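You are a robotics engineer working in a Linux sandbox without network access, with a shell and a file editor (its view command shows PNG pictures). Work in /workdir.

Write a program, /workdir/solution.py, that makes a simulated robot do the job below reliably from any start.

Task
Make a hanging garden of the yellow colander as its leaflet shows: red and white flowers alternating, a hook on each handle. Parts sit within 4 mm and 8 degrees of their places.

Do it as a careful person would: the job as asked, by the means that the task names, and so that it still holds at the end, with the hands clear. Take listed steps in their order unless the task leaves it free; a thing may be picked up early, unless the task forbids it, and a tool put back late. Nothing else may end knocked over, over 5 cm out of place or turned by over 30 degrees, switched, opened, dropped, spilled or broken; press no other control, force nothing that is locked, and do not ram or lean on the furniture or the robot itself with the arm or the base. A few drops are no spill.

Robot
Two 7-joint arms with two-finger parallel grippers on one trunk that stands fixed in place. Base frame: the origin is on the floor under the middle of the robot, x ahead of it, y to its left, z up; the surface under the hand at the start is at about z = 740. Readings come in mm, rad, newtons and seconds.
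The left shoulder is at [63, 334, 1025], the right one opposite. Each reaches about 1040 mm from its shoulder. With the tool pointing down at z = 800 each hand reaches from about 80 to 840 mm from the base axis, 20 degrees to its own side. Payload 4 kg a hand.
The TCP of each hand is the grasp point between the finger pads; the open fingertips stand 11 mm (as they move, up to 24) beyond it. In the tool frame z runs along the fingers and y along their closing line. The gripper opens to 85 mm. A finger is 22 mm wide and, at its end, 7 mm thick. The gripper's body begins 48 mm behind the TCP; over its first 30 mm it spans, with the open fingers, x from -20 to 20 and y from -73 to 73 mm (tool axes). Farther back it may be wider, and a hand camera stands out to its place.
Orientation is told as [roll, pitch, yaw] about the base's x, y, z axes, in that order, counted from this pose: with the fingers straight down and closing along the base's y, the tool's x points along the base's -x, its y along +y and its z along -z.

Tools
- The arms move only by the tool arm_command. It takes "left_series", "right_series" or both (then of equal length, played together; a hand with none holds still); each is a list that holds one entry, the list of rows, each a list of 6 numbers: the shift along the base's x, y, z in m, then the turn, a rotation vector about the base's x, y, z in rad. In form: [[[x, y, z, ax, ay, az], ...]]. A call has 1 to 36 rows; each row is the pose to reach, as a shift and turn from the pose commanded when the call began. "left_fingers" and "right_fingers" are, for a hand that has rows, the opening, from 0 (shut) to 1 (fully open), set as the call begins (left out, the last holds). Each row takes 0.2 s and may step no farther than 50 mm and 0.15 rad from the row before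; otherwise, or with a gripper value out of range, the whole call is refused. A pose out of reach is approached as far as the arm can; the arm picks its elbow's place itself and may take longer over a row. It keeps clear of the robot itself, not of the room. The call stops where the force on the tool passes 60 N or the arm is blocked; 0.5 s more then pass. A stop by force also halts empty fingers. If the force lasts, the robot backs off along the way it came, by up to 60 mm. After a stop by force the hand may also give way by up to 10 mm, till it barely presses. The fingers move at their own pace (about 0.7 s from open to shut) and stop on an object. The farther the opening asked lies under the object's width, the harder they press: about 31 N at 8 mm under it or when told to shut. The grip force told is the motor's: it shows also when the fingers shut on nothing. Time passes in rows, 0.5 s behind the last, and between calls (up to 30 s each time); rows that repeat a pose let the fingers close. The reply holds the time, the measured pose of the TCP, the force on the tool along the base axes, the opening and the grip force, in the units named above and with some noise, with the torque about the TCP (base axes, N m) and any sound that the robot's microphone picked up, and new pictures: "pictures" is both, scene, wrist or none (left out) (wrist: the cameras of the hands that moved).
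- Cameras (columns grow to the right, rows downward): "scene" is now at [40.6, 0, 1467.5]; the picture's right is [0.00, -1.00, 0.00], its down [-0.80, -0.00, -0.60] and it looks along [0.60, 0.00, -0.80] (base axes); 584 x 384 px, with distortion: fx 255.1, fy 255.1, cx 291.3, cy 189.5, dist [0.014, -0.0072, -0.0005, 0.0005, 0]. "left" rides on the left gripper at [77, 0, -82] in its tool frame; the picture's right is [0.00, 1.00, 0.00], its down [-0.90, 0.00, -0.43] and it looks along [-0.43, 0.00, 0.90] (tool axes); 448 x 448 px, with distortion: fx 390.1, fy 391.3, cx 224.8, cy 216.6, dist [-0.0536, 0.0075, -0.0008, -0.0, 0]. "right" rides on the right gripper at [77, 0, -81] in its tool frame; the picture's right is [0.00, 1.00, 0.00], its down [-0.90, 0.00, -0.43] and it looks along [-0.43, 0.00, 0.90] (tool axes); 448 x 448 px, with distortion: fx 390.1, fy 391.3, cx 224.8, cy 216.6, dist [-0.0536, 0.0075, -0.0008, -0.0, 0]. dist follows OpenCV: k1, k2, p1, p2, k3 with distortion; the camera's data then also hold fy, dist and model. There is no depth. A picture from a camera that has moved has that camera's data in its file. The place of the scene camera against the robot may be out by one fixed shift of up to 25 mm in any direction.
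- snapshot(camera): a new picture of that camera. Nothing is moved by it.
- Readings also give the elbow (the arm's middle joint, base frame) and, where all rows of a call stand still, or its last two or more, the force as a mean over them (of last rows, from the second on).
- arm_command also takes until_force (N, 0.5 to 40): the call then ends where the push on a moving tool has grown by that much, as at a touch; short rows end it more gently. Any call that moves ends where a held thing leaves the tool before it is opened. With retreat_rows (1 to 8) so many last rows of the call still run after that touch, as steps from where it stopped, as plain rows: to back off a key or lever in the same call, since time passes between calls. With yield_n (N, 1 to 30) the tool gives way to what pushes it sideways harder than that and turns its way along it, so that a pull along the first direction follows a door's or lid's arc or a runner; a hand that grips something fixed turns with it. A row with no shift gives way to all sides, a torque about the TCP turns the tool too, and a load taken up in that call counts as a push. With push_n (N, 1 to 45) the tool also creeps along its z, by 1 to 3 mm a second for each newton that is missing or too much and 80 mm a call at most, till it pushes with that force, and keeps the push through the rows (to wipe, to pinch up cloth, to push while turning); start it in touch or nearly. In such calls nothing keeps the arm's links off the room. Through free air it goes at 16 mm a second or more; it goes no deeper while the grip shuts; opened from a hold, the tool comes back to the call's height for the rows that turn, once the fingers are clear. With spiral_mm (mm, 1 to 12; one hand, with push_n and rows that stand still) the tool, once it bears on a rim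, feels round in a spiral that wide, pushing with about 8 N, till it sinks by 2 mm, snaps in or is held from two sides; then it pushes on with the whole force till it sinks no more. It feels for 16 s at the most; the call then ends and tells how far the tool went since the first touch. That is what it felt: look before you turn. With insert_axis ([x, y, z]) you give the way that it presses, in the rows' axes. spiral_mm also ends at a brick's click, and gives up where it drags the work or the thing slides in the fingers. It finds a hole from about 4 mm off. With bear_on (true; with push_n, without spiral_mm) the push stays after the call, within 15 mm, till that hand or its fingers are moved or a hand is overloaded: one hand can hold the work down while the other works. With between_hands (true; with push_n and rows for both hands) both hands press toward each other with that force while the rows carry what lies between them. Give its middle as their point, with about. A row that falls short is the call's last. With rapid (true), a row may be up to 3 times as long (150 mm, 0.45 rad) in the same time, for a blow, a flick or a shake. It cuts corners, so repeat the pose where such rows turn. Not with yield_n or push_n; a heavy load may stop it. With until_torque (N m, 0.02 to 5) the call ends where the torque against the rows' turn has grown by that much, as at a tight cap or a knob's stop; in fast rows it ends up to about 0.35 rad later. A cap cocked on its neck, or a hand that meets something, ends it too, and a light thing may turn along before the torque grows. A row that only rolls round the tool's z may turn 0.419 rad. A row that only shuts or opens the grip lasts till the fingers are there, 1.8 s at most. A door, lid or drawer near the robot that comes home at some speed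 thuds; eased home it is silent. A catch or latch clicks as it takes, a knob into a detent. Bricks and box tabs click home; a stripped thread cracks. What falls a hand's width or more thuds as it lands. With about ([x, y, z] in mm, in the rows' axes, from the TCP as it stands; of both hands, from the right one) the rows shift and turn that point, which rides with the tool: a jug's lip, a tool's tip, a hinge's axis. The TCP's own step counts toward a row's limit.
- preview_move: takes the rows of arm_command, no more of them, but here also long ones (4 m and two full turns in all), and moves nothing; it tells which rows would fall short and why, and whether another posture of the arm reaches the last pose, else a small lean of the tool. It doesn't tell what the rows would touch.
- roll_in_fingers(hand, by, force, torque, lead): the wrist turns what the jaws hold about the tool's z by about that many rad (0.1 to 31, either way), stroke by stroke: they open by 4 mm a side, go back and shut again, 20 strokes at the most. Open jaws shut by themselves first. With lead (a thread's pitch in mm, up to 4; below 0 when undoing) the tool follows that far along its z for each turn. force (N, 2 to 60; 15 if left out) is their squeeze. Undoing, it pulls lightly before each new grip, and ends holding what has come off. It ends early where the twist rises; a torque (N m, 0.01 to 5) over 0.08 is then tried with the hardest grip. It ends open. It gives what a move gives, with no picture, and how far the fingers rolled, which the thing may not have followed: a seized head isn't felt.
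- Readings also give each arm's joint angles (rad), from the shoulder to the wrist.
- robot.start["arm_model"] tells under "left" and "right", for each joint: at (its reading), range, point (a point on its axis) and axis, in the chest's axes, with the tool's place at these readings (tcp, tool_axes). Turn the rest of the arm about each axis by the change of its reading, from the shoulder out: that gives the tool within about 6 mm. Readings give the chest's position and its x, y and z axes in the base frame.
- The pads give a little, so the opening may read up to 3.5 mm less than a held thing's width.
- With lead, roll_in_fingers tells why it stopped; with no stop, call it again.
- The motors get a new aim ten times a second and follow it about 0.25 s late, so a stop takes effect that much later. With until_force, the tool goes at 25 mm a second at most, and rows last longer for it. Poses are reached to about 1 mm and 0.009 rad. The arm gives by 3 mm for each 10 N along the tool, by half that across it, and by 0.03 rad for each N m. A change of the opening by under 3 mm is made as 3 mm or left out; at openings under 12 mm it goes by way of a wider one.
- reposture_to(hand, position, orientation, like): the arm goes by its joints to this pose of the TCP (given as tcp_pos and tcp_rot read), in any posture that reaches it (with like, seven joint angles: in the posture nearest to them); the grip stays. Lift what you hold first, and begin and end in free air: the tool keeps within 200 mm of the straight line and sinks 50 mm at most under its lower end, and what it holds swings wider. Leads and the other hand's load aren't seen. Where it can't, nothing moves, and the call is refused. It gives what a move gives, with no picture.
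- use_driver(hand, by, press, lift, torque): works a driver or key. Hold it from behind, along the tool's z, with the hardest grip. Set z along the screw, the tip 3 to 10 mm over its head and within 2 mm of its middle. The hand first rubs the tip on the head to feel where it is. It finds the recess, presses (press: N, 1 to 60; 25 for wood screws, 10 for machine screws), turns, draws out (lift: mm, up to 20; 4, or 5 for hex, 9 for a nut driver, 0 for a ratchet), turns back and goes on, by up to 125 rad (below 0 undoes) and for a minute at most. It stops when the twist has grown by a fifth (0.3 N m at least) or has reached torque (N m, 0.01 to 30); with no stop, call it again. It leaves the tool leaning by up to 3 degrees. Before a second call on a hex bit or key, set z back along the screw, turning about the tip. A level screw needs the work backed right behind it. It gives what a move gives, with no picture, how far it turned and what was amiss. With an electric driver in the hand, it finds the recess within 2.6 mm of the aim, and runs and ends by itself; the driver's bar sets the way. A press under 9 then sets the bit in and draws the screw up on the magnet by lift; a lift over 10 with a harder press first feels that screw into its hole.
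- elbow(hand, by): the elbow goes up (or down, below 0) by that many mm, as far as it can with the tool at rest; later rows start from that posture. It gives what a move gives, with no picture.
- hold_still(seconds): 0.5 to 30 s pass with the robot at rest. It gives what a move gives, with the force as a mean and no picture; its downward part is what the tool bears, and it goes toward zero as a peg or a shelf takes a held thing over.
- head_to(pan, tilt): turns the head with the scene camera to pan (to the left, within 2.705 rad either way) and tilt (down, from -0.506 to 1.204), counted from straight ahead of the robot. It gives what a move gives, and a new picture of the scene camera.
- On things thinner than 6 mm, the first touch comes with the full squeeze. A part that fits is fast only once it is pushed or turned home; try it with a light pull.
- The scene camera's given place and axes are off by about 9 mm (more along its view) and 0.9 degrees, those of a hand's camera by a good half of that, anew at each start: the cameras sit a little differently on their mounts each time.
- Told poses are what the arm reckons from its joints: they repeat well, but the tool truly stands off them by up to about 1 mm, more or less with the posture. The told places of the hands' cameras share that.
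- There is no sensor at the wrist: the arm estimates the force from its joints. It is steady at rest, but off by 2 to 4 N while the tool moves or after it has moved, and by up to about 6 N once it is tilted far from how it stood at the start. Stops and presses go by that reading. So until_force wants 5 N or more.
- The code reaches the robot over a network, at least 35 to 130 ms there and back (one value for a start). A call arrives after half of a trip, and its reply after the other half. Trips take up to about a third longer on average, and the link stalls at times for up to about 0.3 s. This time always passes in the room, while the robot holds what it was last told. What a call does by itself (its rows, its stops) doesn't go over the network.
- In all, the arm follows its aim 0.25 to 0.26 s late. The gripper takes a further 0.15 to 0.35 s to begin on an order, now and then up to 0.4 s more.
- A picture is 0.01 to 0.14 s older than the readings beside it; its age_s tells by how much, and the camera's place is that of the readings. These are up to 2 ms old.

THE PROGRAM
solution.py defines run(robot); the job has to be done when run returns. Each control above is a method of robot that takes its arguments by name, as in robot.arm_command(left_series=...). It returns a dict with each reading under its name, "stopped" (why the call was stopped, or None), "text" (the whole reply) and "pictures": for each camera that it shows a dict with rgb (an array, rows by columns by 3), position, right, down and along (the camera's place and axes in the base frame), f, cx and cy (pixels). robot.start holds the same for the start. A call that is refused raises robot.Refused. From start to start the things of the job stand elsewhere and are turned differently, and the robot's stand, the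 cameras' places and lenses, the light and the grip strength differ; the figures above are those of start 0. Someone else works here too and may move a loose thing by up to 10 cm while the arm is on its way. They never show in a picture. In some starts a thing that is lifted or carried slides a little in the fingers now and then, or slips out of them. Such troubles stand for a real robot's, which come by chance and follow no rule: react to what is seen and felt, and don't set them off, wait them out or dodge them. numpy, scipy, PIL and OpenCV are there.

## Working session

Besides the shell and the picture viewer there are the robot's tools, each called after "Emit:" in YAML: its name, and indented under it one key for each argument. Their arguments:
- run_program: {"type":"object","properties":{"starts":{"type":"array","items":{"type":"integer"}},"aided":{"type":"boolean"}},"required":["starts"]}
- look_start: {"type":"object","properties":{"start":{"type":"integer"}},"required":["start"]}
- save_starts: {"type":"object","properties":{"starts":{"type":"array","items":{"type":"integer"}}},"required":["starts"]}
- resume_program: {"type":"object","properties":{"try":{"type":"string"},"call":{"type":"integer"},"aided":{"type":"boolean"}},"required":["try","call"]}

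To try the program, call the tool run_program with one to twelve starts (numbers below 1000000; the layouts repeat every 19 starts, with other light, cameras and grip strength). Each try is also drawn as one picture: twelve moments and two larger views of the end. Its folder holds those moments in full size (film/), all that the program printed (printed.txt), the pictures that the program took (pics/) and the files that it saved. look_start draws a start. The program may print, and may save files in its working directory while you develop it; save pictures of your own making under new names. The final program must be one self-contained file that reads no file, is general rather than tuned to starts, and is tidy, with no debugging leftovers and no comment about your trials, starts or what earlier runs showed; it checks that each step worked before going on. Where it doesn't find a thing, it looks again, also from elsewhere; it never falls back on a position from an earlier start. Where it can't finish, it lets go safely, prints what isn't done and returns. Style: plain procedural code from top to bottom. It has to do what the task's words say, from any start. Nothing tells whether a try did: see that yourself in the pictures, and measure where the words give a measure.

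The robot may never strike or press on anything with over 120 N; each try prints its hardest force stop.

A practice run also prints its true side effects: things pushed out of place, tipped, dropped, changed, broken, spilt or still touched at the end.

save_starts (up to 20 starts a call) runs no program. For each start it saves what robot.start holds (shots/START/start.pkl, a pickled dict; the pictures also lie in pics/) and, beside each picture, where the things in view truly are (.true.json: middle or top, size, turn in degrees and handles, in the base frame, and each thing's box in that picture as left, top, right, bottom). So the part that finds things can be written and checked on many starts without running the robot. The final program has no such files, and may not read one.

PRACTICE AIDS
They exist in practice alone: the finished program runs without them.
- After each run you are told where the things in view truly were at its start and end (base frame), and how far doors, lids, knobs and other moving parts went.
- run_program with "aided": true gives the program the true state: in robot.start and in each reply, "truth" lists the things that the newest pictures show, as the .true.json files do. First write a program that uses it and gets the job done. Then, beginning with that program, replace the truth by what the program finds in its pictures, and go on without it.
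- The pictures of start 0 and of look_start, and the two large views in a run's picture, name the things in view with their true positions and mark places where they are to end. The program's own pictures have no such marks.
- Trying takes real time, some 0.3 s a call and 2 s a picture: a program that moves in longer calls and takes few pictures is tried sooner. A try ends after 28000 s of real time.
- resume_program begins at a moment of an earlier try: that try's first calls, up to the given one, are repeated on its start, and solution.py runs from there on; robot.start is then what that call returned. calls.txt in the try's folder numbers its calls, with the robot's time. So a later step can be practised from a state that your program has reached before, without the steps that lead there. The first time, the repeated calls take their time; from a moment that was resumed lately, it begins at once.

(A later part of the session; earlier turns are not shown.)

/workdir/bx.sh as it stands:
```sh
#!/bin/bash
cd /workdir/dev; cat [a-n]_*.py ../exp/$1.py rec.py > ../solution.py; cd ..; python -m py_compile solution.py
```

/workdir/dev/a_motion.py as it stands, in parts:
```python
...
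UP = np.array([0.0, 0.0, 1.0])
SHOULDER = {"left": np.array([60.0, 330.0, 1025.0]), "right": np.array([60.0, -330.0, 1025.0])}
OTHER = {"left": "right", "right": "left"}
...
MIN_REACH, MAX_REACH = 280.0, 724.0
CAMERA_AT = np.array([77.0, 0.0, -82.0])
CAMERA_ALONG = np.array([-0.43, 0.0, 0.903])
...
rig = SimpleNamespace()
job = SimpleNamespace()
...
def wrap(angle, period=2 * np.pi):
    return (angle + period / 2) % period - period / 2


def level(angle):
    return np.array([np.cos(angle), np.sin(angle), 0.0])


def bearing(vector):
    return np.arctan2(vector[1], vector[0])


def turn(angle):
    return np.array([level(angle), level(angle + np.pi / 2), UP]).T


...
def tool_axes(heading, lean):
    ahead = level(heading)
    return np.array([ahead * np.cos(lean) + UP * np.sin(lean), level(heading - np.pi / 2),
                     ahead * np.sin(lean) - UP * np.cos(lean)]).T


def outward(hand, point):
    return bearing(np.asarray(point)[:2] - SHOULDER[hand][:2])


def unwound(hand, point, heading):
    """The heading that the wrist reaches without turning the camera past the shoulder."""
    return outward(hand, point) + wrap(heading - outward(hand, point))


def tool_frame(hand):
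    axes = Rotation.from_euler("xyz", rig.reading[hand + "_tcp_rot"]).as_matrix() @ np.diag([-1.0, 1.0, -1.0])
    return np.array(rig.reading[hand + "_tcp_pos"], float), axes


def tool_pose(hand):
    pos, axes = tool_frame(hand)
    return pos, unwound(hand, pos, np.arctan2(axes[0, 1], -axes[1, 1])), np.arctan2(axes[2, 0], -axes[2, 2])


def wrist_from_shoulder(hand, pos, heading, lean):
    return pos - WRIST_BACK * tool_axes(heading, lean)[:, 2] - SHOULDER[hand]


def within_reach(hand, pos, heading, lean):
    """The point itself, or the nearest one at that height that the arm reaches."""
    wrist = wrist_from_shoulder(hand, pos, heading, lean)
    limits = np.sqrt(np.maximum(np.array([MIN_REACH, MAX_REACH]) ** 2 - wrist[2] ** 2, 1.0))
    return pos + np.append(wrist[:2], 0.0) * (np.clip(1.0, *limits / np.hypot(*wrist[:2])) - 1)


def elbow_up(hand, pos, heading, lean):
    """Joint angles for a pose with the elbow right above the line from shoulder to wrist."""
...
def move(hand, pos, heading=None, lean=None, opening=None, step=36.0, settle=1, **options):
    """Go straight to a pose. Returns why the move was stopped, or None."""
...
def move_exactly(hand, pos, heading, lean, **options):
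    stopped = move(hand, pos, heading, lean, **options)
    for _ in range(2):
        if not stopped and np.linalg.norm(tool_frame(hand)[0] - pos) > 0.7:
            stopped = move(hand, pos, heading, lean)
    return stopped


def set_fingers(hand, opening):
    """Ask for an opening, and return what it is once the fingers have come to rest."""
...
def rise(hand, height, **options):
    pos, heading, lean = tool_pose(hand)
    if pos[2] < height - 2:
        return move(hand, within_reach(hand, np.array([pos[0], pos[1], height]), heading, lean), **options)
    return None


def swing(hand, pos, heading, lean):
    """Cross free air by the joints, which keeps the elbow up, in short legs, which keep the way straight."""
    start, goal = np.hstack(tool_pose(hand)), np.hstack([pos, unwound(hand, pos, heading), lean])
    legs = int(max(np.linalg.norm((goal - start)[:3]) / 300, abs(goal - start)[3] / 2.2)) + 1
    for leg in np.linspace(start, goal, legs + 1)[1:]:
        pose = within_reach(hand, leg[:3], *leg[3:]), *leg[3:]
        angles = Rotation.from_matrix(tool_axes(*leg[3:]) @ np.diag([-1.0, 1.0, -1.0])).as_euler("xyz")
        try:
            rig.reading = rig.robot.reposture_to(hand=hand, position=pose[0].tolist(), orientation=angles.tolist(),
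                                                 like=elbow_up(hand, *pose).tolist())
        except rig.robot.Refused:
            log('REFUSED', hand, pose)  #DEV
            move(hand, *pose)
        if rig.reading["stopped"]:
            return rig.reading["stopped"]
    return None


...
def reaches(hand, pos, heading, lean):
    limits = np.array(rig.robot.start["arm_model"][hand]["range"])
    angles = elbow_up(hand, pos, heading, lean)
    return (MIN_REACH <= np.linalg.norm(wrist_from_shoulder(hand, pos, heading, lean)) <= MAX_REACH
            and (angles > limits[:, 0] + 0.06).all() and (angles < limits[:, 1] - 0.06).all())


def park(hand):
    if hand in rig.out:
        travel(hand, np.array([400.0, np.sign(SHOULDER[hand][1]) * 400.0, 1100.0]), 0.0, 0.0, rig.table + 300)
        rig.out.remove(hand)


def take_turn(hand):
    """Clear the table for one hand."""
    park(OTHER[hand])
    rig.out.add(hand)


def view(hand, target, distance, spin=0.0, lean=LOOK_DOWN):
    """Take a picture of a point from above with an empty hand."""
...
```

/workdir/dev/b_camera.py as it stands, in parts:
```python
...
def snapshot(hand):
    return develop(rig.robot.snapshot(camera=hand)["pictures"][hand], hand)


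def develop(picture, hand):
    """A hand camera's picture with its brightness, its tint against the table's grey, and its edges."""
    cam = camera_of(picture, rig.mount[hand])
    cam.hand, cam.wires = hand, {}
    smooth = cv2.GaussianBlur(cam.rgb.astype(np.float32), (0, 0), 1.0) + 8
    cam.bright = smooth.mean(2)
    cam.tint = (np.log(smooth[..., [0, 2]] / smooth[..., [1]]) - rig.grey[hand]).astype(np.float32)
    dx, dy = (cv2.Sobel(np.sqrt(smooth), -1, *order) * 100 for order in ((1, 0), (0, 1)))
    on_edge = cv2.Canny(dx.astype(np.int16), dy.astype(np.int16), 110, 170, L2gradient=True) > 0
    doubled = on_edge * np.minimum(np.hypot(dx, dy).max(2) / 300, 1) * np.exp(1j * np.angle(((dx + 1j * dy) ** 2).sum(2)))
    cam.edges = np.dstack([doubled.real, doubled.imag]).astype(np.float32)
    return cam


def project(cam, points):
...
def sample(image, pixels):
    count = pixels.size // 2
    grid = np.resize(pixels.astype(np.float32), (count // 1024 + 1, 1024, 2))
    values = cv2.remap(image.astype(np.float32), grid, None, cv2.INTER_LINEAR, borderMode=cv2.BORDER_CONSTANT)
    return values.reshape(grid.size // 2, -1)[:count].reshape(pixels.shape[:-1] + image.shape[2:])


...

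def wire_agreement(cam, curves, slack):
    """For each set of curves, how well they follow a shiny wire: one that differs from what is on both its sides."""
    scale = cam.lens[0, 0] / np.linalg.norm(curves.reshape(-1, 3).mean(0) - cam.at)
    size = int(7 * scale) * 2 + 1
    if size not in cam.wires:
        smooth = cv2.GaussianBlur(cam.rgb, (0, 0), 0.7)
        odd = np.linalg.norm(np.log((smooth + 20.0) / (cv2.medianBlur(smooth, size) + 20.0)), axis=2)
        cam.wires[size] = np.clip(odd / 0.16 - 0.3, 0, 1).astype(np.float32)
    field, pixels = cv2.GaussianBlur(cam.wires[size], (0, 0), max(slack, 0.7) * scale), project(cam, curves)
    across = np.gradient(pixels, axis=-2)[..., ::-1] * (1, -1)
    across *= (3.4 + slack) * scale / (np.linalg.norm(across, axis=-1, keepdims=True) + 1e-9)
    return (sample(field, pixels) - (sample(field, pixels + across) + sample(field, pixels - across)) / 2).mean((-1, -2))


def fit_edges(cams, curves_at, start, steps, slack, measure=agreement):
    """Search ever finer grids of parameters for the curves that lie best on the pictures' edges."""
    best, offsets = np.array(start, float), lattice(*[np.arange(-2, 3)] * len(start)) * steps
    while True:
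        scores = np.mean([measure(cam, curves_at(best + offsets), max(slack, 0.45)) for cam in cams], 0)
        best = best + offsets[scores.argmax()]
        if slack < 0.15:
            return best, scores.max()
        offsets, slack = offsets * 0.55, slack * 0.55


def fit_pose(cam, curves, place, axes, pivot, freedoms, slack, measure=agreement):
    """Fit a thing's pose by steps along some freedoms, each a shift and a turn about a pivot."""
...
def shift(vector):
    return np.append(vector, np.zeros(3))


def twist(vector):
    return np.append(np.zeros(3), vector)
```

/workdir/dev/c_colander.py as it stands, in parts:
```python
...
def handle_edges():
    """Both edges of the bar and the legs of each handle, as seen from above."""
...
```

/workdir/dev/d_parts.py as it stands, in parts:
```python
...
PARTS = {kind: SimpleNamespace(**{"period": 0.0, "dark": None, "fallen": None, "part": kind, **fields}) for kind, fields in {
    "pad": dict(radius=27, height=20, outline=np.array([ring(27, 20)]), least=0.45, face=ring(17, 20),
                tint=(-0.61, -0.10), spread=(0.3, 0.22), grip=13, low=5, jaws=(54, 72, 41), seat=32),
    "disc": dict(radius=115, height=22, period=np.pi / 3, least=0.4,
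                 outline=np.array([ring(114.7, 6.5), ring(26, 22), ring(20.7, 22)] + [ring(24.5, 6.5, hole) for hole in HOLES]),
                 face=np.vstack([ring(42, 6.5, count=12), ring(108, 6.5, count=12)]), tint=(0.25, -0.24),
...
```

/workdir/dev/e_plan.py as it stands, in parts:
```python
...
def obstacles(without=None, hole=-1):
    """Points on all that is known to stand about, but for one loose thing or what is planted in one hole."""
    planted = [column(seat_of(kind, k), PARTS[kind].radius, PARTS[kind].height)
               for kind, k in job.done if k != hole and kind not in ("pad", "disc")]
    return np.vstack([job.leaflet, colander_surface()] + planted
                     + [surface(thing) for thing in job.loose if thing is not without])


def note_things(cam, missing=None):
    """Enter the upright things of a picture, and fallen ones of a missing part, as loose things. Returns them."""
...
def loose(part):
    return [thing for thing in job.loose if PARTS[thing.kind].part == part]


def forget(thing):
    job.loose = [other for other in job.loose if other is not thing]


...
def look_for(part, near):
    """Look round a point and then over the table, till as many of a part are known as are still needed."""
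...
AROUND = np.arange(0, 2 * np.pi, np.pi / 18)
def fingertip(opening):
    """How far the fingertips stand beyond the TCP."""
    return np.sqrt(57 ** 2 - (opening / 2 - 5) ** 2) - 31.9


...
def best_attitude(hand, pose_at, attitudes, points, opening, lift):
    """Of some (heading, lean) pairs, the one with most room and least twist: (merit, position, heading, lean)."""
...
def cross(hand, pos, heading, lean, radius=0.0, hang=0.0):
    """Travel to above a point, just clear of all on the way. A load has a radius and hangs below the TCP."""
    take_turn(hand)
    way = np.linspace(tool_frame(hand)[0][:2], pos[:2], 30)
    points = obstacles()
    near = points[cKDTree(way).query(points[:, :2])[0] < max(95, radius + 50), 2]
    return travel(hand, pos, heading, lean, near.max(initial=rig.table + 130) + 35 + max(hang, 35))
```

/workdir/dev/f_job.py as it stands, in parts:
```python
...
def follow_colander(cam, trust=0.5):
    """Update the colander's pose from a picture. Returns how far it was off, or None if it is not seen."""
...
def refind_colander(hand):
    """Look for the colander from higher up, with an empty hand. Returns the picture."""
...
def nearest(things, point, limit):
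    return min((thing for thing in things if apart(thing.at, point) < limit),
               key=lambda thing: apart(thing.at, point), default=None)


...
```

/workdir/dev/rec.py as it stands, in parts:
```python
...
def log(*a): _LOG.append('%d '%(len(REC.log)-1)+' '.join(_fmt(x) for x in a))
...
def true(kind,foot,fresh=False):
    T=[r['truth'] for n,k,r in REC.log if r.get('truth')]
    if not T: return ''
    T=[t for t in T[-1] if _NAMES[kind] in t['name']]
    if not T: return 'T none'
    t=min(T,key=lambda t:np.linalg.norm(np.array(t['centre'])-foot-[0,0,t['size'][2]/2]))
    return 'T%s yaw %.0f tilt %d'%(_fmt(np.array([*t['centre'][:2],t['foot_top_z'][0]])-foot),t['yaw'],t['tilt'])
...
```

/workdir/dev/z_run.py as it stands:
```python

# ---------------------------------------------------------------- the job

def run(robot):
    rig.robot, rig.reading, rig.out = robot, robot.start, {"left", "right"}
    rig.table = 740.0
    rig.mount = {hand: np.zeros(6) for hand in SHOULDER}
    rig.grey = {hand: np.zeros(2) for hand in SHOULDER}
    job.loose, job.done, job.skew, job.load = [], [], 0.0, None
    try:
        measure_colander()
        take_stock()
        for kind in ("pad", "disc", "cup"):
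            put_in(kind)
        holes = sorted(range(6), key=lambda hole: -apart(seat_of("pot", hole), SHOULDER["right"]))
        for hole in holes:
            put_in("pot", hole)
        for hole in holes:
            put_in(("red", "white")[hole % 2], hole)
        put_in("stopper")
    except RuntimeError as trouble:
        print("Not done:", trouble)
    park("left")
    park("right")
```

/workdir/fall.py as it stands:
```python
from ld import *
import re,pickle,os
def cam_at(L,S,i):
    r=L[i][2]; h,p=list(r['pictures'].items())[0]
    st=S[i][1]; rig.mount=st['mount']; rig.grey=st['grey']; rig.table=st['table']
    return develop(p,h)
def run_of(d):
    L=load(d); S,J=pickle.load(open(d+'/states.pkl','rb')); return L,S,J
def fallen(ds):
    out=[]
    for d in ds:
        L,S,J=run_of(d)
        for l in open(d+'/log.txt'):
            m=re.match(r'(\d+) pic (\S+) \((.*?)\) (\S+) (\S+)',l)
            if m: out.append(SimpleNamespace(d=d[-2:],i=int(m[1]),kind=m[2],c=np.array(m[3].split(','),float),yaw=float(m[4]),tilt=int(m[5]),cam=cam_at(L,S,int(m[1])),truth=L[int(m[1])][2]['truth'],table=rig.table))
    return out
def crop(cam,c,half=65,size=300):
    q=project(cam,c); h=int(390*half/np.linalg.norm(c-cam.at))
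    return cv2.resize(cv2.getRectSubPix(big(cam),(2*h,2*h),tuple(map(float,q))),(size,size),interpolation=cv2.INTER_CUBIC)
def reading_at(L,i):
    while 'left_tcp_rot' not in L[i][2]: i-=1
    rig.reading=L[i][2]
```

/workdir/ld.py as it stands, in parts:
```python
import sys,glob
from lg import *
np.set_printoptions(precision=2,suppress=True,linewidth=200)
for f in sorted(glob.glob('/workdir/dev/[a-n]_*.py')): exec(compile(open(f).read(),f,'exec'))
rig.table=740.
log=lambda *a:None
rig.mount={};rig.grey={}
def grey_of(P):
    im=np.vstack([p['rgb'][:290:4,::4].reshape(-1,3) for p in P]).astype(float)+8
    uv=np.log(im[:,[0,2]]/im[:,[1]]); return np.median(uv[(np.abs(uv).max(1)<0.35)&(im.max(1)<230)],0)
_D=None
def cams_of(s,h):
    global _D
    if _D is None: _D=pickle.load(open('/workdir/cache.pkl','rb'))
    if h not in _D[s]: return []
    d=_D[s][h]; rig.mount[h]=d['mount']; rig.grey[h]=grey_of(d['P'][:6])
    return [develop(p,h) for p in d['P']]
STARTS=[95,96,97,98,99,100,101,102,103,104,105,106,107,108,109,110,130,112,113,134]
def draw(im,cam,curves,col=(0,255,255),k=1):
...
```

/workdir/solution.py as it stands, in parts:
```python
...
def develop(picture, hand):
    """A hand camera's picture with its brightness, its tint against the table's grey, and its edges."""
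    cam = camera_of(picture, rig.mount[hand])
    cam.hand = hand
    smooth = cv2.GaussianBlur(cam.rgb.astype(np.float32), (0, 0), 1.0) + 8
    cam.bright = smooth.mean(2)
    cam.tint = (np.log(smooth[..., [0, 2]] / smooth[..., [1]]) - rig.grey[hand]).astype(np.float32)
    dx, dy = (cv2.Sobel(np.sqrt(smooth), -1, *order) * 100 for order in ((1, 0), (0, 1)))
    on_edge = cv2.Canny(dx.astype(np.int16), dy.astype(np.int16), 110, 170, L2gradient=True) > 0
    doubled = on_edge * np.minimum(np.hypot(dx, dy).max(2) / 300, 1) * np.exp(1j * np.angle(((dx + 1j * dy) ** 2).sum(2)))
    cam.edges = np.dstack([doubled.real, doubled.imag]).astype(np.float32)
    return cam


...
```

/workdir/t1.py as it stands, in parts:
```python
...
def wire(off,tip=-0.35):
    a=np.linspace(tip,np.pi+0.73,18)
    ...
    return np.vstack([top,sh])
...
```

```bash
cd /workdir; python - <<'E'
import re
p='dev/a_motion.py'; s=open(p).read()
s=s.replace('''def outward(hand, point):''','''def attitude_of(axes):
    return np.arctan2(axes[0, 1], -axes[1, 1]), np.arctan2(axes[2, 0], -axes[2, 2])


def outward(hand, point):''')
s=s.replace('''    return pos, unwound(hand, pos, np.arctan2(axes[0, 1], -axes[1, 1])), np.arctan2(axes[2, 0], -axes[2, 2])''','''    heading, lean = attitude_of(axes)
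    return pos, unwound(hand, pos, heading), lean''')
s=s.replace('''def swing(hand, pos, heading, lean):''','''def back_off(hand, distance):
    pos, axes = tool_frame(hand)
    move(hand, within_reach(hand, pos - distance * axes[:, 2], *attitude_of(axes)), step=15)


def swing(hand, pos, heading, lean):''')
s=s.replace('''    limits = np.array(rig.robot.start["arm_model"][hand]["range"])
    angles = elbow_up(hand, pos, heading, lean)
    return (MIN_REACH <= np.linalg.norm(wrist_from_shoulder(hand, pos, heading, lean)) <= MAX_REACH
            and (angles > limits[:, 0] + 0.06).all() and (angles < limits[:, 1] - 0.06).all())''','''    if not MIN_REACH <= np.linalg.norm(wrist_from_shoulder(hand, pos, heading, lean)) <= MAX_REACH:
        return False
    angles = elbow_up(hand, pos, heading, lean)
    return (angles > rig.ranges[hand][:, 0] + 0.06).all() and (angles < rig.ranges[hand][:, 1] - 0.06).all()''')
open(p,'w').write(s)
p='dev/b_camera.py'; s=open(p).read()
s=s.replace("cam.hand, cam.wires = hand, {}","cam.hand = hand")
a=s.index('def wire_agreement'); b=s.index('def fit_edges')
s=s[:a]+'''def mark_wires(cam, behind=None):
    """Mark what differs from a picture of the background, or else from its own surroundings."""
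    behind = cv2.medianBlur(cam.rgb, 23) if behind is None else behind.rgb
    ratio = (cv2.GaussianBlur(cam.rgb, (0, 0), 0.8) + 20.0) / (cv2.GaussianBlur(behind, (0, 0), 0.8) + 20.0)
    cam.wires = np.clip(np.linalg.norm(np.log(ratio), axis=2) / 0.2 - 0.3, 0, 1).astype(np.float32)
    return cam


def wire_agreement(cam, curves, slack):
    """For each set of curves, how well they follow a marked wire that is free on both its sides."""
    scale = cam.lens[0, 0] / np.linalg.norm(curves.reshape(-1, 3).mean(0) - cam.at)
    field, pixels = cv2.GaussianBlur(cam.wires, (0, 0), max(slack, 0.7) * scale), project(cam, curves)
    across = np.gradient(pixels, axis=-2)[..., ::-1] * (1, -1)
    across *= (3.4 + slack) * scale / (np.linalg.norm(across, axis=-1, keepdims=True) + 1e-9)
    return (sample(field, pixels) - (sample(field, pixels + across) + sample(field, pixels - across)) / 2).mean((-1, -2))


'''+s[b:]
open(p,'w').write(s)
p='dev/z_run.py'; s=open(p).read()
s=s.replace('''    rig.mount = {''','''    rig.ranges = {hand: np.array(robot.start["arm_model"][hand]["range"]) for hand in SHOULDER}
    rig.mount = {''')
open(p,'w').write(s)
E
cat > dev/g_hooks.py <<'E'

# ---------------------------------------------------------------- hooks: where they are, and how to hold them

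# A hook's frame lies at the centre of the loop that is held, with x toward that loop's tip and z away
# from the other loop. A grip is that frame in the tool's: it pinches the loop's back and leaves the eye free.
ARC = np.array([(10 * np.cos(angle), 0, 10 * np.sin(angle)) for angle in np.linspace(-0.1, np.pi + 0.73, 21)])
HALF_HOOK = np.vstack([ARC, np.linspace(ARC[-1], -15 * UP, 6)[1:]])
HOOK = np.array([HALF_HOOK, -HALF_HOOK - 30 * UP])
OTHER_END = np.diag([-1.0, 1.0, -1.0])
GRIPS = [SimpleNamespace(foot=np.array([15.5 * np.cos(flip), 0, fingertip(4) - 4]), axes=tool_axes(flip, slant).T, slant=slant)
         for flip in (0.0, np.pi) for slant in np.arange(-0.6, 0.61, 0.1)]
LEANS = np.arange(-2.1, 2.11, 0.1)


def holding(grip, loop, axes):
    """The pose of a hand that has a hook in a grip, when the hook has a given pose."""
    tool = axes @ grip.axes.T
    return (loop - tool @ grip.foot, *attitude_of(tool))


def merit_of(hand, pose, points, lift):
    return best_attitude(hand, lambda h, t: pose[0], [pose[1:]], points, 22, lift)[0]


def on_handle(side, outside=0.0, above=0.0):
    """The pose of an upright hook whose loop is centred on a handle's bar, or stands off from there."""
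    out = job.yaw + side * np.pi
    return job.at + (136.6 + outside) * level(out) + (126 + above) * UP, turn(out + np.pi)


def hanging_merits(hand, grips, side):
    points, (bar, axes) = obstacles(), on_handle(side)
    points = points[(points[:, 2] > bar[2] + 14) | (np.linalg.norm((points - bar)[:, :2], axis=1) > 70)]
    return np.array([merit_of(hand, holding(grip, bar, axes), points, 45) for grip in grips])


def plan_hook(hooks, block, side):
    """The hook, hand and grip that suit both the block and the handle, or at least the block. None if none does."""
    plans, points = [], obstacles(block)
    for hand in SHOULDER:
        for grip, hanging in zip(GRIPS, hanging_merits(hand, GRIPS, side)):
            for hook in hooks:
                merit = merit_of(hand, holding(grip, hook.at, hook.axes), points, 35)
                if merit > 0:
                    plans.append((merit + max(hanging, -5) - 5 * abs(grip.slant), hook, hand, grip))
    return max(plans, key=lambda plan: plan[0])[1:] if plans else None


def read_block():
    """Look at the block from the side. Returns it and the hooks that stand in it."""
    for _ in range(4):
        look_for("block", job.block.at)
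        if not loose("block"):
            break
        job.block = loose("block")[0]
        target, points, choices = job.block.at + 35 * UP, obstacles(), []
        for hand, lean in [(hand, lean) for hand in SHOULDER for lean in (1.3, 1.15, 1.0, 0.8)]:
            heading = outward(hand, target) + wrap(job.block.yaw + np.pi / 2 - outward(hand, target), np.pi)
            pos = target - tool_axes(heading, lean) @ (CAMERA_AT + CAMERA_ALONG * 230)
            choices.append((merit_of(hand, (pos, heading, lean), points, 100) + 20 * lean, hand, heading, lean))
        _, hand, heading, lean = max(choices)
        forget(job.block)
        cam = mark_wires(view(hand, target, 230, heading - outward(hand, target), lean))
        block = nearest([thing for thing in note_things(cam) if thing.kind == "block"], target, 25)
        log('  block', hand, lean, block)  #DEV
        if block:
            job.block, hooks = block, []
            for loop in block.at + 45 * UP + np.outer([32.5, -32.5], level(block.yaw)):
                fits = [fit_pose(cam, HOOK[:1], loop, turn(yaw), loop - 40 * UP,
                                 [shift(0.4 * level(yaw)), twist(0.02 * level(yaw))], 0.8, wire_agreement)
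                        for yaw in (block.yaw, block.yaw + np.pi)]
                log('  slot', [(f[0] - loop, f[2]) for f in fits], true('hook', loop))  #DEV
                _, axes, score = max(fits, key=lambda fit: fit[2])
                hooks += [SimpleNamespace(at=loop, axes=turn(bearing(axes[:, 0])), score=score)] * int(score > 0.25)
            return hooks
    raise RuntimeError("the block of hooks was not found")


def shove_block(distance):
    """Slide the block away from the robot with the fingertips, or toward it if the distance is below zero."""
    block, choices = job.block, []
    for hand, lean in [(hand, lean) for hand in SHOULDER for lean in (0.3, 0.38, 0.45)]:
        heading = wrap(block.yaw + np.pi / 2, np.pi)
        touch = block.at + (12 * UP - level(heading) * (29 if distance > 0 else -34)) - tool_axes(heading, lean)[:, 2] * fingertip(26)
        start, end = touch - level(heading) * np.copysign(12, distance), touch + level(heading) * distance
        merit = min(merit_of(hand, (pos, heading, lean), obstacles(block), 60) for pos in (start, end))
        choices.append((merit - lean, hand, start, end, heading, lean))
    merit, hand, start, end, heading, lean = max(choices, key=lambda choice: choice[0])
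    log('shove', distance, merit, hand, lean)  #DEV
    if merit < -20:
        raise RuntimeError("the block of hooks is out of reach")
    take_turn(hand)
    set_fingers(hand, 26)
    above = start + 50 * UP - 20 * level(heading) * (distance > 0)
    if not (cross(hand, above, heading, lean) or move(hand, above + 40 * UP, heading, lean)):
        forget(block)
        if nearest([thing for thing in note_things(snapshot(hand)) if thing.kind == "block"], block.at, 6):
            if not move(hand, above + 12 * level(heading) * (distance < 0), heading, lean, until_force=8) and not move(hand, start, heading, lean, until_force=8):
                move(hand, end, heading, lean, until_force=12)
                job.drawn -= distance - (end - tool_frame(hand)[0]) @ level(heading)
                move(hand, tool_frame(hand)[0] - level(heading) * np.copysign(12, distance), step=10)
                loose("block")[0].at += level(heading) * distance
            rise(hand, start[2] + 70, step=15)
    set_fingers(hand, 85)


def grip_hook(hand, grip):
    """Shut the fingers on a hook's wire. If they have it, it is the load."""
    width = set_fingers(hand, 0)
    log('  hook grip', width)  #DEV
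    if 2 < width < 6.5:
        job.load = SimpleNamespace(kind="hook", hand=hand, foot=grip.foot, axes=grip.axes, width=width)
    else:
        set_fingers(hand, 22)
    return 2 < width < 6.5


def take_hook(hook, hand, grip):
    """Draw a hook out of the block."""
    block, (goal, heading, lean) = job.block, holding(grip, hook.at, hook.axes)
    take_turn(hand)
    set_fingers(hand, 22)
    if cross(hand, goal, heading, lean) or move_exactly(hand, goal + 35 * UP, heading, lean):
        return
    place, axes, score = fit_pose(snapshot(hand), PARTS["block"].outline, block.at, turn(block.yaw), hook.at,
                                  [shift((1, 0, 0)), shift((0, 1, 0)), twist(0.01 * UP)], 1.0)
    log('  block close', place - block.at, np.degrees(wrap(bearing(axes[:, 0]) - block.yaw)), score)  #DEV
    goal = goal + place + axes @ turn(-block.yaw) @ (hook.at - block.at) - hook.at
    if score > 0.22 and not move(hand, goal + 18 * UP, heading, lean, until_force=8):
        if not move(hand, goal, heading, lean, step=5, until_force=8):
            grip_hook(hand, grip)
        log('  lift', tool_frame(hand)[0] - goal, rig.reading["stopped"])  #DEV
    move(hand, goal + 35 * UP, step=8)


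# ---------------------------------------------------------------- hooks: from hand to hand, and onto a handle

def hook_held():
    if job.load and rig.reading[job.load.hand + "_opening"] < job.load.width - 2:
        log('  LOST hook')  #DEV
        job.load = None
    return job.load is not None


def meeting_place():
    """A point above bare table beside the colander that both hands reach."""
    return np.array([500.0, job.at[1] + (220 if job.at[1] < -90 else -220), rig.table + 340])


def measure_hook():
    """Show the hook to the other hand's camera, and measure how it sits in the fingers."""
    load, loop = job.load, meeting_place()
    hand, other = load.hand, OTHER[load.hand]
    poses = [holding(load, loop, tool_axes(heading, lean) @ load.axes) for heading in AROUND[::9] for lean in LEANS
             if abs((tool_axes(heading, lean) @ load.axes)[1, 1]) > 0.995]
    pose = min((pose for pose in poses if reaches(hand, *pose)),
               key=lambda pose: abs(pose[2] - 0.2) + abs(wrap(pose[1] + np.sign(SHOULDER[hand][1]) * 0.8)))
    axes, attitude = tool_axes(*pose[1:]) @ load.axes, (np.sign(SHOULDER[hand][1]) * np.pi / 2, 1.45)
    if cross(hand, *pose, 15, 70) or move(hand, pose[0] + (60, 0, 0), *pose[1:]) or not hook_held():
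        return
    near = loop - 15 * axes[:, 2] - tool_axes(*attitude) @ (CAMERA_AT + CAMERA_ALONG * 170)
    rig.out.add(other)
    set_fingers(other, 85)
    swing(other, near - 90 * tool_axes(*attitude)[:, 2], *attitude)
    move(other, near, *attitude)
    behind = snapshot(other)
    move(hand, *pose, settle=3)
    cam, (pos, tool) = mark_wires(snapshot(other), behind), tool_frame(hand)
    loop, axes = pos + tool @ load.foot, tool @ load.axes
    fits = [fit_pose(cam, HOOK, loop, axes @ turn(flip), loop - 15 * axes[:, 2],
                     [shift(2.5 * axes[:, 0]), shift(2.5 * axes[:, 2]), twist(0.08 * axes[:, 1])], 2.0, wire_agreement)
            for flip in (0, np.pi)]
    place, turned, score = max(fits, key=lambda fit: fit[2])
    log('  shown', (place - loop) @ axes, np.degrees(Rotation.from_matrix(axes.T @ turned).as_rotvec()), [f[2] for f in fits], true('hook', loop - 15 * axes[:, 2]))  #DEV
    if score > 0.25:
        load.foot, load.axes = (place - pos) @ tool, tool.T @ turned
    back_off(other, 90)


def hand_over(grip):
    """Let the other hand take the hook by its free loop."""
    load, loop, points, choices = job.load, meeting_place(), obstacles(), []
    giver, taker = load.hand, OTHER[load.hand]
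    for axes in [tool_axes(heading, lean) @ load.axes for heading in AROUND for lean in LEANS]:
        poses = {giver: holding(load, loop, axes), taker: holding(grip, loop - 30 * axes[:, 2], axes @ OTHER_END)}
        wrists = {hand: -tool_axes(*pose[1:])[:, 2] for hand, pose in poses.items()}
        if abs(axes[2, 1]) < 0.06 and all(reaches(hand, pose[0] + back * wrists[hand], *pose[1:])
                                          for hand, pose in poses.items() for back in (0, 90)):
            choices.append((min(wrists["left"][1], -wrists["right"][1]) + min(wrist[2] for wrist in wrists.values())
                            + 0.1 * sum(np.sign(pose[2]) for pose in poses.values()), poses, wrists))
    if not choices:
        raise RuntimeError("the hook cannot be passed to the other hand")
    merit, poses, wrists = max(choices, key=lambda choice: choice[0])
    log('hand over', merit, poses['left'], poses['right'])  #DEV
    park(taker)
    rig.out.add(taker)
    set_fingers(taker, 22)
    if swing(giver, *poses[giver]) or move_exactly(giver, *poses[giver]) or not hook_held():
        return
    goal, *attitude = poses[taker]
    if not (swing(taker, goal + 90 * wrists[taker], *attitude) or move_exactly(taker, goal + 25 * wrists[taker], *attitude, step=15)):
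        move(taker, goal, *attitude, step=6, until_force=8)
        log('  met', tool_frame(taker)[0] - goal, tool_frame(giver)[0] - poses[giver][0], rig.reading["stopped"], rig.reading["text"][-300:])  #DEV
        if grip_hook(taker, grip):
            log('  both', rig.reading["left_contact_force"], rig.reading["right_contact_force"])  #DEV
            set_fingers(giver, 22)
    back_off(OTHER[job.load.hand], 90)


def find_handle(cam, side):
    """Shift the colander's place so that a handle lies where a picture shows it. False if it shows none."""
    curves = np.vstack([handle_edges()[:6], RIM[::4] @ turn(-np.pi / 4).T]) @ turn(side * np.pi).T
    place, _, score = fit_pose(cam, curves, job.at, turn(job.yaw), job.at, [shift((1.5, 0, 0)), shift((0, 1.5, 0))], 1.2)
    log('  handle', place - job.at, score, true('colander', place))  #DEV
    job.at = place if score > 0.25 else job.at
    return score > 0.25


def hang(side):
    """Carry the hook to a handle, thread its loop over the bar and let go. False if it did not get there."""
    load = job.load
    hand, above = load.hand, holding(load, *on_handle(side, 22, 70))
    if cross(hand, *above, 15, 70) or move_exactly(hand, within_reach(hand, *above), *above[1:]) or not hook_held():
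        return False
    cam = snapshot(hand)
    if (follow_colander(cam, 0.0) or 0) > 6 or not find_handle(cam, side):
        refind_colander(OTHER[hand])
        return False
    move_exactly(hand, *holding(load, *on_handle(side, 22, 30)), step=12)
    find_handle(snapshot(hand), side)
    move_exactly(hand, *holding(load, *on_handle(side, 22, 28)))
    way = [(22, 28), (13.2, 17.8), (3.9, 7.3), (1, -1)]
    for k, offset in enumerate(way):
        if move(hand, *holding(load, *on_handle(side, *offset)), step=4, until_force=6) and k < 3:
            log('  BLOCKED', k, rig.reading[hand + "_contact_force"])  #DEV
            for offset in way[k::-1] + [(22, 45)]:
                move(hand, *holding(load, *on_handle(side, *offset)), step=6)
            return False
        log('  in', rig.reading["stopped"], rig.reading[hand + "_contact_force"])  #DEV
    job.load = None
    set_fingers(hand, 18)
    move(hand, holding(load, *on_handle(side, 1, 45))[0], step=10)
    set_fingers(hand, 85)
    return True


def check_hook(side, hand):
    cam = mark_wires(snapshot(hand))
    find_handle(cam, side)
    loop, axes = on_handle(side, 0, -4.25)
    place, _, score = fit_pose(cam, HOOK[:1], loop, axes, loop, [shift(3 * axes[:, 1]), twist(0.05 * UP)], 1.5, wire_agreement)
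    log('  hung', (place - loop) @ axes, score, true('hook', loop - 42 * UP))  #DEV
    for hand, spin in [(hand, wrap(bearing(axes[:, 0]) + turned - outward(hand, loop))) for hand in ("right", "left") for turned in (1.2, -1.2)]:  #DEV
        heading = outward(hand, loop) + spin  #DEV
        pos = loop - 15 * UP - tool_axes(heading, 1.1) @ (CAMERA_AT + CAMERA_ALONG * 240)  #DEV
        if merit_of(hand, (pos, heading, 1.1), obstacles(), 100) > 15:  #DEV
            set_fingers(hand, 85); cam = mark_wires(view(hand, loop - 15 * UP, 240, spin, 1.1))  #DEV
            place, _, score = fit_pose(cam, HOOK, loop, axes, loop, [shift(2 * axes[:, 1]), twist(0.04 * axes[:, 1])], 1.5, wire_agreement)  #DEV
            log('  side', (place - loop) @ axes, score, true('hook', loop - 42 * UP))  #DEV
            break  #DEV
    return True


def hang_hook(side):
    """Bring a hook to one handle, passing it from hand to hand where one grip does not serve all the way."""
    for _ in range(12):
        if not hook_held():
            for hand in SHOULDER:
                set_fingers(hand, 85)
            hooks = read_block()
            if not hooks:
                raise RuntimeError("no hook was found")
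            for drawn in range(0, 140, 15):
                nearer = -drawn * level(wrap(job.block.yaw + np.pi / 2, np.pi))
                plan = plan_hook([SimpleNamespace(at=hook.at + nearer, axes=hook.axes) for hook in hooks], job.block, side)
                if plan:
                    break
            log('hook', side, drawn, plan and (plan[1], plan[2].slant, plan[2].foot), rig.reading["time_s"])  #DEV
            if drawn:
                shove_block(-drawn - 10)
            else:
                take_hook(*plan)
            continue
        measure_hook()
        if not hook_held():
            continue
        hand = job.load.hand
        if hanging_merits(hand, [job.load], side)[0] < 3:
            merits = np.maximum(hanging_merits(OTHER[hand], GRIPS, side), 0) - [5 * abs(grip.slant) for grip in GRIPS]
            hand_over(GRIPS[merits.argmax()])
        elif hang(side) and check_hook(side, hand):
            job.done.append(("hook", side))
            return
    raise RuntimeError("a hook could not be hung")
E
python - <<'E'
p='/workdir/dev/e_plan.py'; s=open(p).read()
s=s.replace('''               for kind, k in job.done if k != hole and kind not in ("pad", "disc")]''','''               for kind, k in job.done if k != hole and kind not in ("pad", "disc")]''')
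open(p,'w').write(s)
p='/workdir/dev/g_hooks.py'; s=open(p).read()
s=s.replace('job.done.append(("hook", side))','job.hung.append(side)')
open(p,'w').write(s)
E
for s in 0 1 8 13 15 16 17 18; do echo $s $(tail -1 runs/020_start$s/calls.txt | cut -c1-100); done
```

```text
0 615 963.3 s reposture_to
1 588 930.7 s reposture_to
8 570 853.0 s reposture_to
13 607 919.5 s reposture_to
15 529 821.9 s reposture_to
16 530 832.5 s reposture_to
17 567 906.9 s reposture_to
18 546 862.1 s reposture_to
```

```bash
cd /workdir; cat > mkres.py <<'E'
# builds exp/e5.py: the hook part, resumed from the end state of garden runs
import sys,glob,pickle,base64,zlib
from fall import *
ST={}
for d in glob.glob('runs/020_*')+sum([glob.glob('runs/%s_*'%a) for a in sys.argv[1:]],[]):
    L,S,J=run_of(d); r=S[max(S)][1]
    J={k:v for k,v in J.items()}; J['leaflet']=J['leaflet'].astype(np.float32)
    ST[round(L[-1][2]['time_s'],1)]=(J,dict(mount=r['mount'],grey=r['grey'],table=r['table'],ranges={h:np.array(L[0][2]['arm_model'][h]['range']) for h in SHOULDER}))
b=base64.b64encode(zlib.compress(pickle.dumps(ST))).decode()
open('exp/e5.py','w').write('''
def run(robot):
    import pickle,base64,zlib
    ST=pickle.loads(zlib.decompress(base64.b64decode("%s")))
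    J,R=ST[min(ST,key=lambda t:abs(t-robot.start["time_s"]))]
    vars(job).update(J); vars(rig).update(R)
    rig.robot, rig.reading, rig.out = robot, robot.start, set()
    job.load=None
    hang_hooks()
    park("left"); park("right")
'''%b)
print(sorted(ST))
E
cat >> dev/g_hooks.py <<'E'


def hang_hooks():
    job.block, job.drawn, job.hung = (loose("block") or [SimpleNamespace(at=job.at)])[0], 0.0, []
    for side in (0, 1):
        hang_hook(side)
    for _ in range(3):
        if job.drawn > 30:
            read_block()
            shove_block(job.drawn)
E
python mkres.py; ./bx.sh e5
```

```text
[821.9, 832.5, 853.0, 862.1, 906.9, 919.5, 930.7, 963.3]
```

Emit:
resume_program:
  try: "020_start16"
  call: 530
  aided: true

```text
start 16: the program ran to its end; ended at 1268 s after 214 calls; force stops 0; side effects: none; picture: runs/021_start16/film.png
truly, at the start (base frame, mm): yellow colander middle [506.0, 252.0, 805.0], turned -8.0 degrees; blue cup stopper middle [720.0, 427.0, 756.0], turned -107.0 degrees; cork pot disc middle [546.0, 545.0, 751.0], turned 89.0 degrees; clay watering cup middle [717.0, 258.0, 780.0], turned 64.0 degrees; round drain pad middle [714.0, 350.0, 750.0], turned 95.0 degrees; white flower plug middle [639.0, -340.0, 788.0], turned 14.0 degrees; red flower plug middle [582.0, -97.0, 788.0], turned 0.0 degrees; little clay pot middle [511.0, -178.0, 767.0], turned -139.0 degrees; white flower plug middle [744.0, -388.0, 788.0], turned -175.0 degrees; little clay pot middle [550.0, 6.0, 767.0], turned -78.0 degrees; red flower plug middle [736.0, -193.0, 788.0], turned 103.0 degrees; little clay pot middle [709.0, -51.0, 767.0], turned -110.0 degrees; large steel hook middle [831.0, -120.0, 770.0], turned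 -66.0 degrees; little clay pot middle [619.0, -171.0, 767.0], turned 168.0 degrees; red flower plug middle [439.0, -62.0, 788.0], turned -140.0 degrees; little clay pot middle [700.0, 33.0, 767.0], turned 80.0 degrees
truly, at the end (base frame, mm): yellow colander middle [506.0, 252.0, 805.0], turned -8.0 degrees; blue cup stopper middle [508.0, 252.0, 911.0], turned -127.0 degrees; cork pot disc middle [507.0, 253.0, 875.0], turned 52.0 degrees; clay watering cup middle [507.0, 253.0, 864.0], turned 64.0 degrees; round drain pad middle [507.0, 252.0, 782.0], turned 136.0 degrees; white flower plug middle [446.0, 300.0, 882.0], turned 25.0 degrees; red flower plug middle [436.0, 224.0, 882.0], turned 22.0 degrees; little clay pot middle [496.0, 177.0, 857.0], turned -109.0 degrees; white flower plug middle [496.0, 177.0, 882.0], turned -94.0 degrees; little clay pot middle [578.0, 282.0, 857.0], turned -48.0 degrees; red flower plug middle [517.0, 330.0, 882.0], turned 133.0 degrees; little clay pot middle [435.0, 223.0, 857.0], turned -50.0 degrees; large steel hook middle [831.0, -120.0, 770.0], turned -66.0 degrees; little clay pot middle [445.0, 300.0, 857.0], turned -173.0 degrees; red flower plug middle [567.0, 206.0, 882.0], turned -91.0 degrees; little clay pot middle [568.0, 205.0, 857.0], turned 50.0 degrees
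Traceback (most recent call last):
  File "solution.py", line 1481, in run
    try: _run(REC)
         ~~~~^^^^^
  File "solution.py", line 1444, in run
    hang_hooks()
    ~~~~~~~~~~^^
  File "solution.py", line 1431, in hang_hooks
    hang_hook(side)
    ~~~~~~~~~^^^^^^
  File "solution.py", line 1425, in hang_hook
    raise RuntimeError("a hook could not be hung")
RuntimeError: a hook could not be hung
```

```bash
cd /workdir; cut -c1-220 runs/021_start16/log.txt | head -24; ls runs/021_start16/pics | head -20
```

```text
8   block right 1.30 ((kind, block), (at, [844.0 -148.0 739.1]), (yaw, 1.98), (score, 0.50))
8   slot (([3.0 1.3 -0.1], 0.68), ([3.3 0.6 -0.1], 0.50)) T[0.0 -1.8 -41.1] yaw -66 tilt 3
8   slot (([0.7 -1.1 -0.0], 0.67), ([0.9 -1.4 -0.0], 0.49)) T[-26.0 57.8 -41.1] yaw -66 tilt 3
8 hook 0 60 (left, 0.60, [-15.5 0.0 21.0]) 855.80
8 shove -70 25.16 right 0.45
23   looked (right, 780.00, -148.03, 0.25, 0.44) ((block, [842.0 -149.3], 0.58))
26   block right 1.30 ((kind, block), (at, [843.0 -148.4 739.1]), (yaw, 1.98), (score, 0.53))
26   slot (([2.9 1.5 -0.1], 0.68), ([3.1 0.9 -0.1], 0.52)) T[1.1 -1.4 -41.1] yaw -66 tilt 3
26   slot (([0.2 -0.4 0.0], 0.67), ([0.5 -0.9 -0.0], 0.48)) T[-25.1 58.1 -41.1] yaw -66 tilt 3
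26 hook 0 60 (left, 0.60, [-15.5 0.0 21.0]) 891.70
26 shove -70 25.15 right 0.45
41   looked (right, 780.00, -148.38, 0.25, 0.44) ((block, [841.8 -149.1], 0.57))
44   block right 1.30 ((kind, block), (at, [843.0 -148.4 739.1]), (yaw, 1.98), (score, 0.50))
44   slot (([2.9 1.5 -0.1], 0.64), ([3.1 0.9 -0.1], 0.47)) T[1.1 -1.4 -41.1] yaw -66 tilt 3
44   slot (([0.3 -0.5 -0.0], 0.68), ([0.9 -0.9 -0.0], 0.50)) T[-25.1 58.1 -41.1] yaw -66 tilt 3
44 hook 0 60 (left, 0.60, [-15.5 0.0 21.0]) 927.90
44 shove -70 25.15 right 0.45
59   looked (right, 780.00, -148.38, 0.25, 0.44) ((block, [842.4 -149.8], 0.54))
62   block right 1.30 ((kind, block), (at, [843.6 -149.7 739.1]), (yaw, 1.99), (score, 0.52))
62   slot (([2.3 2.8 -0.1], 0.62), ([2.4 2.5 -0.1], 0.46)) T[0.6 -0.0 -41.1] yaw -66 tilt 3
62   slot (([-0.5 1.0 0.0], 0.68), ([-0.5 0.8 -0.0], 0.46)) T[-25.8 59.4 -41.1] yaw -66 tilt 3
62 hook 0 60 (left, 0.60, [-15.5 0.0 21.0]) 964.70
62 shove -70 25.14 right 0.45
77   looked (right, 780.00, -149.66, 0.25, 0.44) ((block, [842.0 -149.6], 0.55))
589_right.json
589_right.png
596_right.json
596_right.png
605_right.json
605_right.png
608_right.json
608_right.png
614_right.json
614_right.png
624_right.json
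624_right.png
627_right.json
627_right.png
633_right.json
633_right.png
642_right.json
642_right.png
646_right.json
646_right.png
```

```bash
cd /workdir; python - <<'E'
from fall import *
ims=[cv2.imread('runs/021_start16/pics/%s_right.png'%n) for n in (589,596,605)]
cv2.imwrite('/tmp/m.png',np.hstack(ims))
E
```

```text
(no output)
```

View /tmp/m.png

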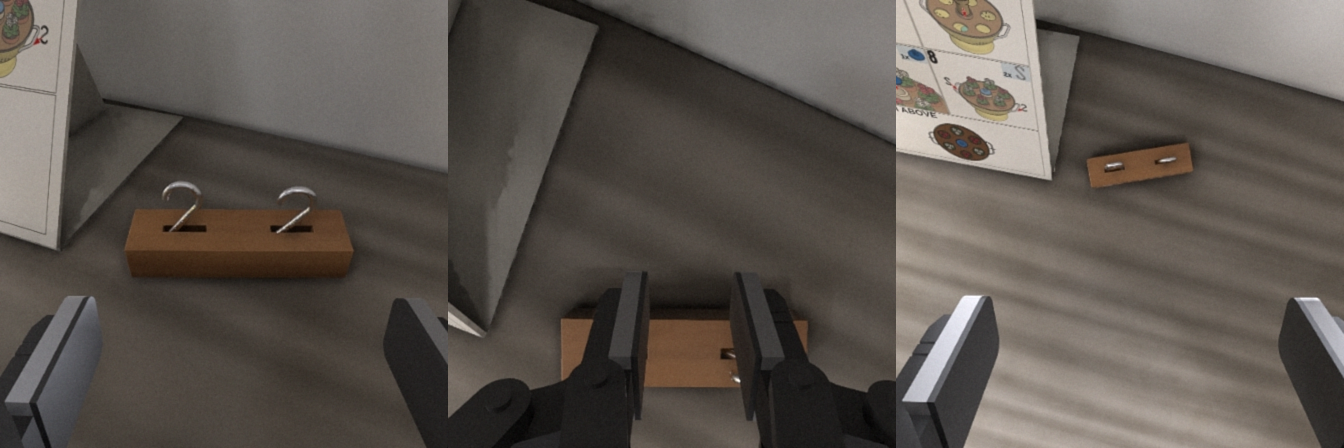

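```bash
cd /workdir; python - <<'E'
p='/workdir/dev/g_hooks.py'; s=open(p).read()
a=s.index('    take_turn(hand)\n    set_fingers(hand, 26)'); b=s.index('def grip_hook')
s=s[:a]+'''    forget(block)
    if cross(hand, start, heading, lean) or not nearest(note_things(snapshot(hand)), block.at, 6):
        return
    set_fingers(hand, 26)
    if not (move(hand, start + 55 * UP, heading, lean) or move(hand, start, heading, lean, until_force=8)):
        move(hand, end, heading, lean, until_force=12)
        moved = distance - (end - tool_frame(hand)[0]) @ level(heading)
        log('  shoved', moved, rig.reading["stopped"])  #DEV
        job.drawn -= moved
        loose("block")[0].at += moved * level(heading)
        move(hand, tool_frame(hand)[0] + start - touch, step=10)
    rise(hand, start[2] + 70, step=15)
    set_fingers(hand, 85)


'''+s[b:]
s=s.replace('choices.append((merit - lean, hand, start, end, heading, lean))','choices.append((merit - lean, hand, start, touch, end, heading, lean))').replace('merit, hand, start, end, heading, lean = max','merit, hand, start, touch, end, heading, lean = max')
open(p,'w').write(s)
E
./bx.sh e5
```

```text
(no output)
```

Emit:
resume_program:
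  try: "020_start16"
  call: 530
  aided: true

```text
start 16: the program ran to its end; ended at 899 s after 28 calls; force stops 0; side effects: none; picture: runs/022_start16/film.png
truly, at the start (base frame, mm): yellow colander middle [506.0, 252.0, 805.0], turned -8.0 degrees; blue cup stopper middle [720.0, 427.0, 756.0], turned -107.0 degrees; cork pot disc middle [546.0, 545.0, 751.0], turned 89.0 degrees; clay watering cup middle [717.0, 258.0, 780.0], turned 64.0 degrees; round drain pad middle [714.0, 350.0, 750.0], turned 95.0 degrees; white flower plug middle [639.0, -340.0, 788.0], turned 14.0 degrees; red flower plug middle [582.0, -97.0, 788.0], turned 0.0 degrees; little clay pot middle [511.0, -178.0, 767.0], turned -139.0 degrees; white flower plug middle [744.0, -388.0, 788.0], turned -175.0 degrees; little clay pot middle [550.0, 6.0, 767.0], turned -78.0 degrees; red flower plug middle [736.0, -193.0, 788.0], turned 103.0 degrees; little clay pot middle [709.0, -51.0, 767.0], turned -110.0 degrees; large steel hook middle [831.0, -120.0, 770.0], turned -66.0 degrees; little clay pot middle [619.0, -171.0, 767.0], turned 168.0 degrees; red flower plug middle [439.0, -62.0, 788.0], turned -140.0 degrees; little clay pot middle [700.0, 33.0, 767.0], turned 80.0 degrees
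truly, at the end (base frame, mm): yellow colander middle [506.0, 252.0, 805.0], turned -8.0 degrees; blue cup stopper middle [508.0, 252.0, 911.0], turned -127.0 degrees; cork pot disc middle [507.0, 253.0, 875.0], turned 52.0 degrees; clay watering cup middle [507.0, 253.0, 864.0], turned 64.0 degrees; white flower plug middle [446.0, 300.0, 882.0], turned 25.0 degrees; red flower plug middle [436.0, 224.0, 882.0], turned 22.0 degrees; little clay pot middle [496.0, 177.0, 857.0], turned -109.0 degrees; white flower plug middle [496.0, 177.0, 882.0], turned -94.0 degrees; little clay pot middle [578.0, 282.0, 857.0], turned -48.0 degrees; red flower plug middle [517.0, 330.0, 882.0], turned 133.0 degrees; little clay pot middle [435.0, 223.0, 857.0], turned -50.0 degrees; large steel hook middle [767.0, -163.0, 766.0], turned -66.0 degrees; little clay pot middle [445.0, 300.0, 857.0], turned -173.0 degrees; red flower plug middle [567.0, 206.0, 882.0], turned -91.0 degrees; little clay pot middle [568.0, 205.0, 857.0], turned 50.0 degrees; little clay pot middle [517.0, 329.0, 857.0], turned 63.0 degrees
Traceback (most recent call last):
  File "solution.py", line 1481, in run
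    try: _run(REC)
         ~~~~^^^^^
  File "solution.py", line 1444, in run
    hang_hooks()
    ~~~~~~~~~~^^
  File "solution.py", line 1431, in hang_hooks
    hang_hook(side)
    ~~~~~~~~~^^^^^^
  File "solution.py", line 1403, in hang_hook
    raise RuntimeError("no hook was found")
RuntimeError: no hook was found
```

```bash
cd /workdir; cut -c1-250 runs/022_start16/log.txt | head -70
```

```text
8   block right 1.30 ((kind, block), (at, [844.3 -149.9 739.1]), (yaw, 1.99), (score, 0.51))
8   slot (([2.3 2.8 -0.1], 0.64), ([2.4 2.7 -0.1], 0.49)) T[-0.2 0.1 -41.1] yaw -66 tilt 3
8   slot (([-0.5 1.5 -0.0], 0.68), ([-0.1 1.1 -0.0], 0.47)) T[-26.4 59.6 -41.1] yaw -66 tilt 3
8 hook 0 60 (left, 0.60, [-15.5 0.0 21.0]) 856.00
8 shove -70 25.15 right 0.45
16   shoved -70.21 None
28   block right 1.30 ((kind, block), (at, [778.0 -178.0 739.1]), (yaw, 2.00), (score, 0.49))
28   slot (([2.5 2.3 -0.1], 0.00), ([2.3 2.8 -0.1], -0.01)) T[2.4 -14.6 -44.1] yaw -66 tilt 51
28   slot (([0.5 2.0 -0.0], -0.02), ([0.0 1.1 -0.0], -0.02)) T[-24.5 44.6 -44.1] yaw -66 tilt 51
```

```bash
cd /workdir; python - <<'E'
from fall import *
import glob
f=sorted(glob.glob('runs/022_start16/pics/*.png')); print(f)
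ims=[cv2.imread(x) for x in f]
cv2.imwrite('/tmp/m.png',np.hstack(ims[-2:]))
L=load('runs/022_start16')
for i,(n,k,r) in enumerate(L[9:20]): print(i+9,n,r['right_tcp_pos'],r['right_tcp_rot'],r['right_contact_force'],r['right_opening'],r.get('stopped'),[x for x in r['text'].split('\n') if 'sound' in x.lower()])
E
```

```text
['runs/022_start16/pics/590_right.png', 'runs/022_start16/pics/593_right.png', 'runs/022_start16/pics/611_right.png']
9 arm_command [736.8, -196.1, 939.5] [-0.003, 1.297, -2.726] [1.7, -2.5, 0.8] 85.3 None []
10 reposture_to [867.0, -137.5, 939.8] [0.007, 0.45, -2.721] [0.5, -1.5, -0.5] 85.3 None []Traceback (most recent call last):
  File "<stdin>", line 7, in <module>
KeyError: 'right_tcp_pos'
```

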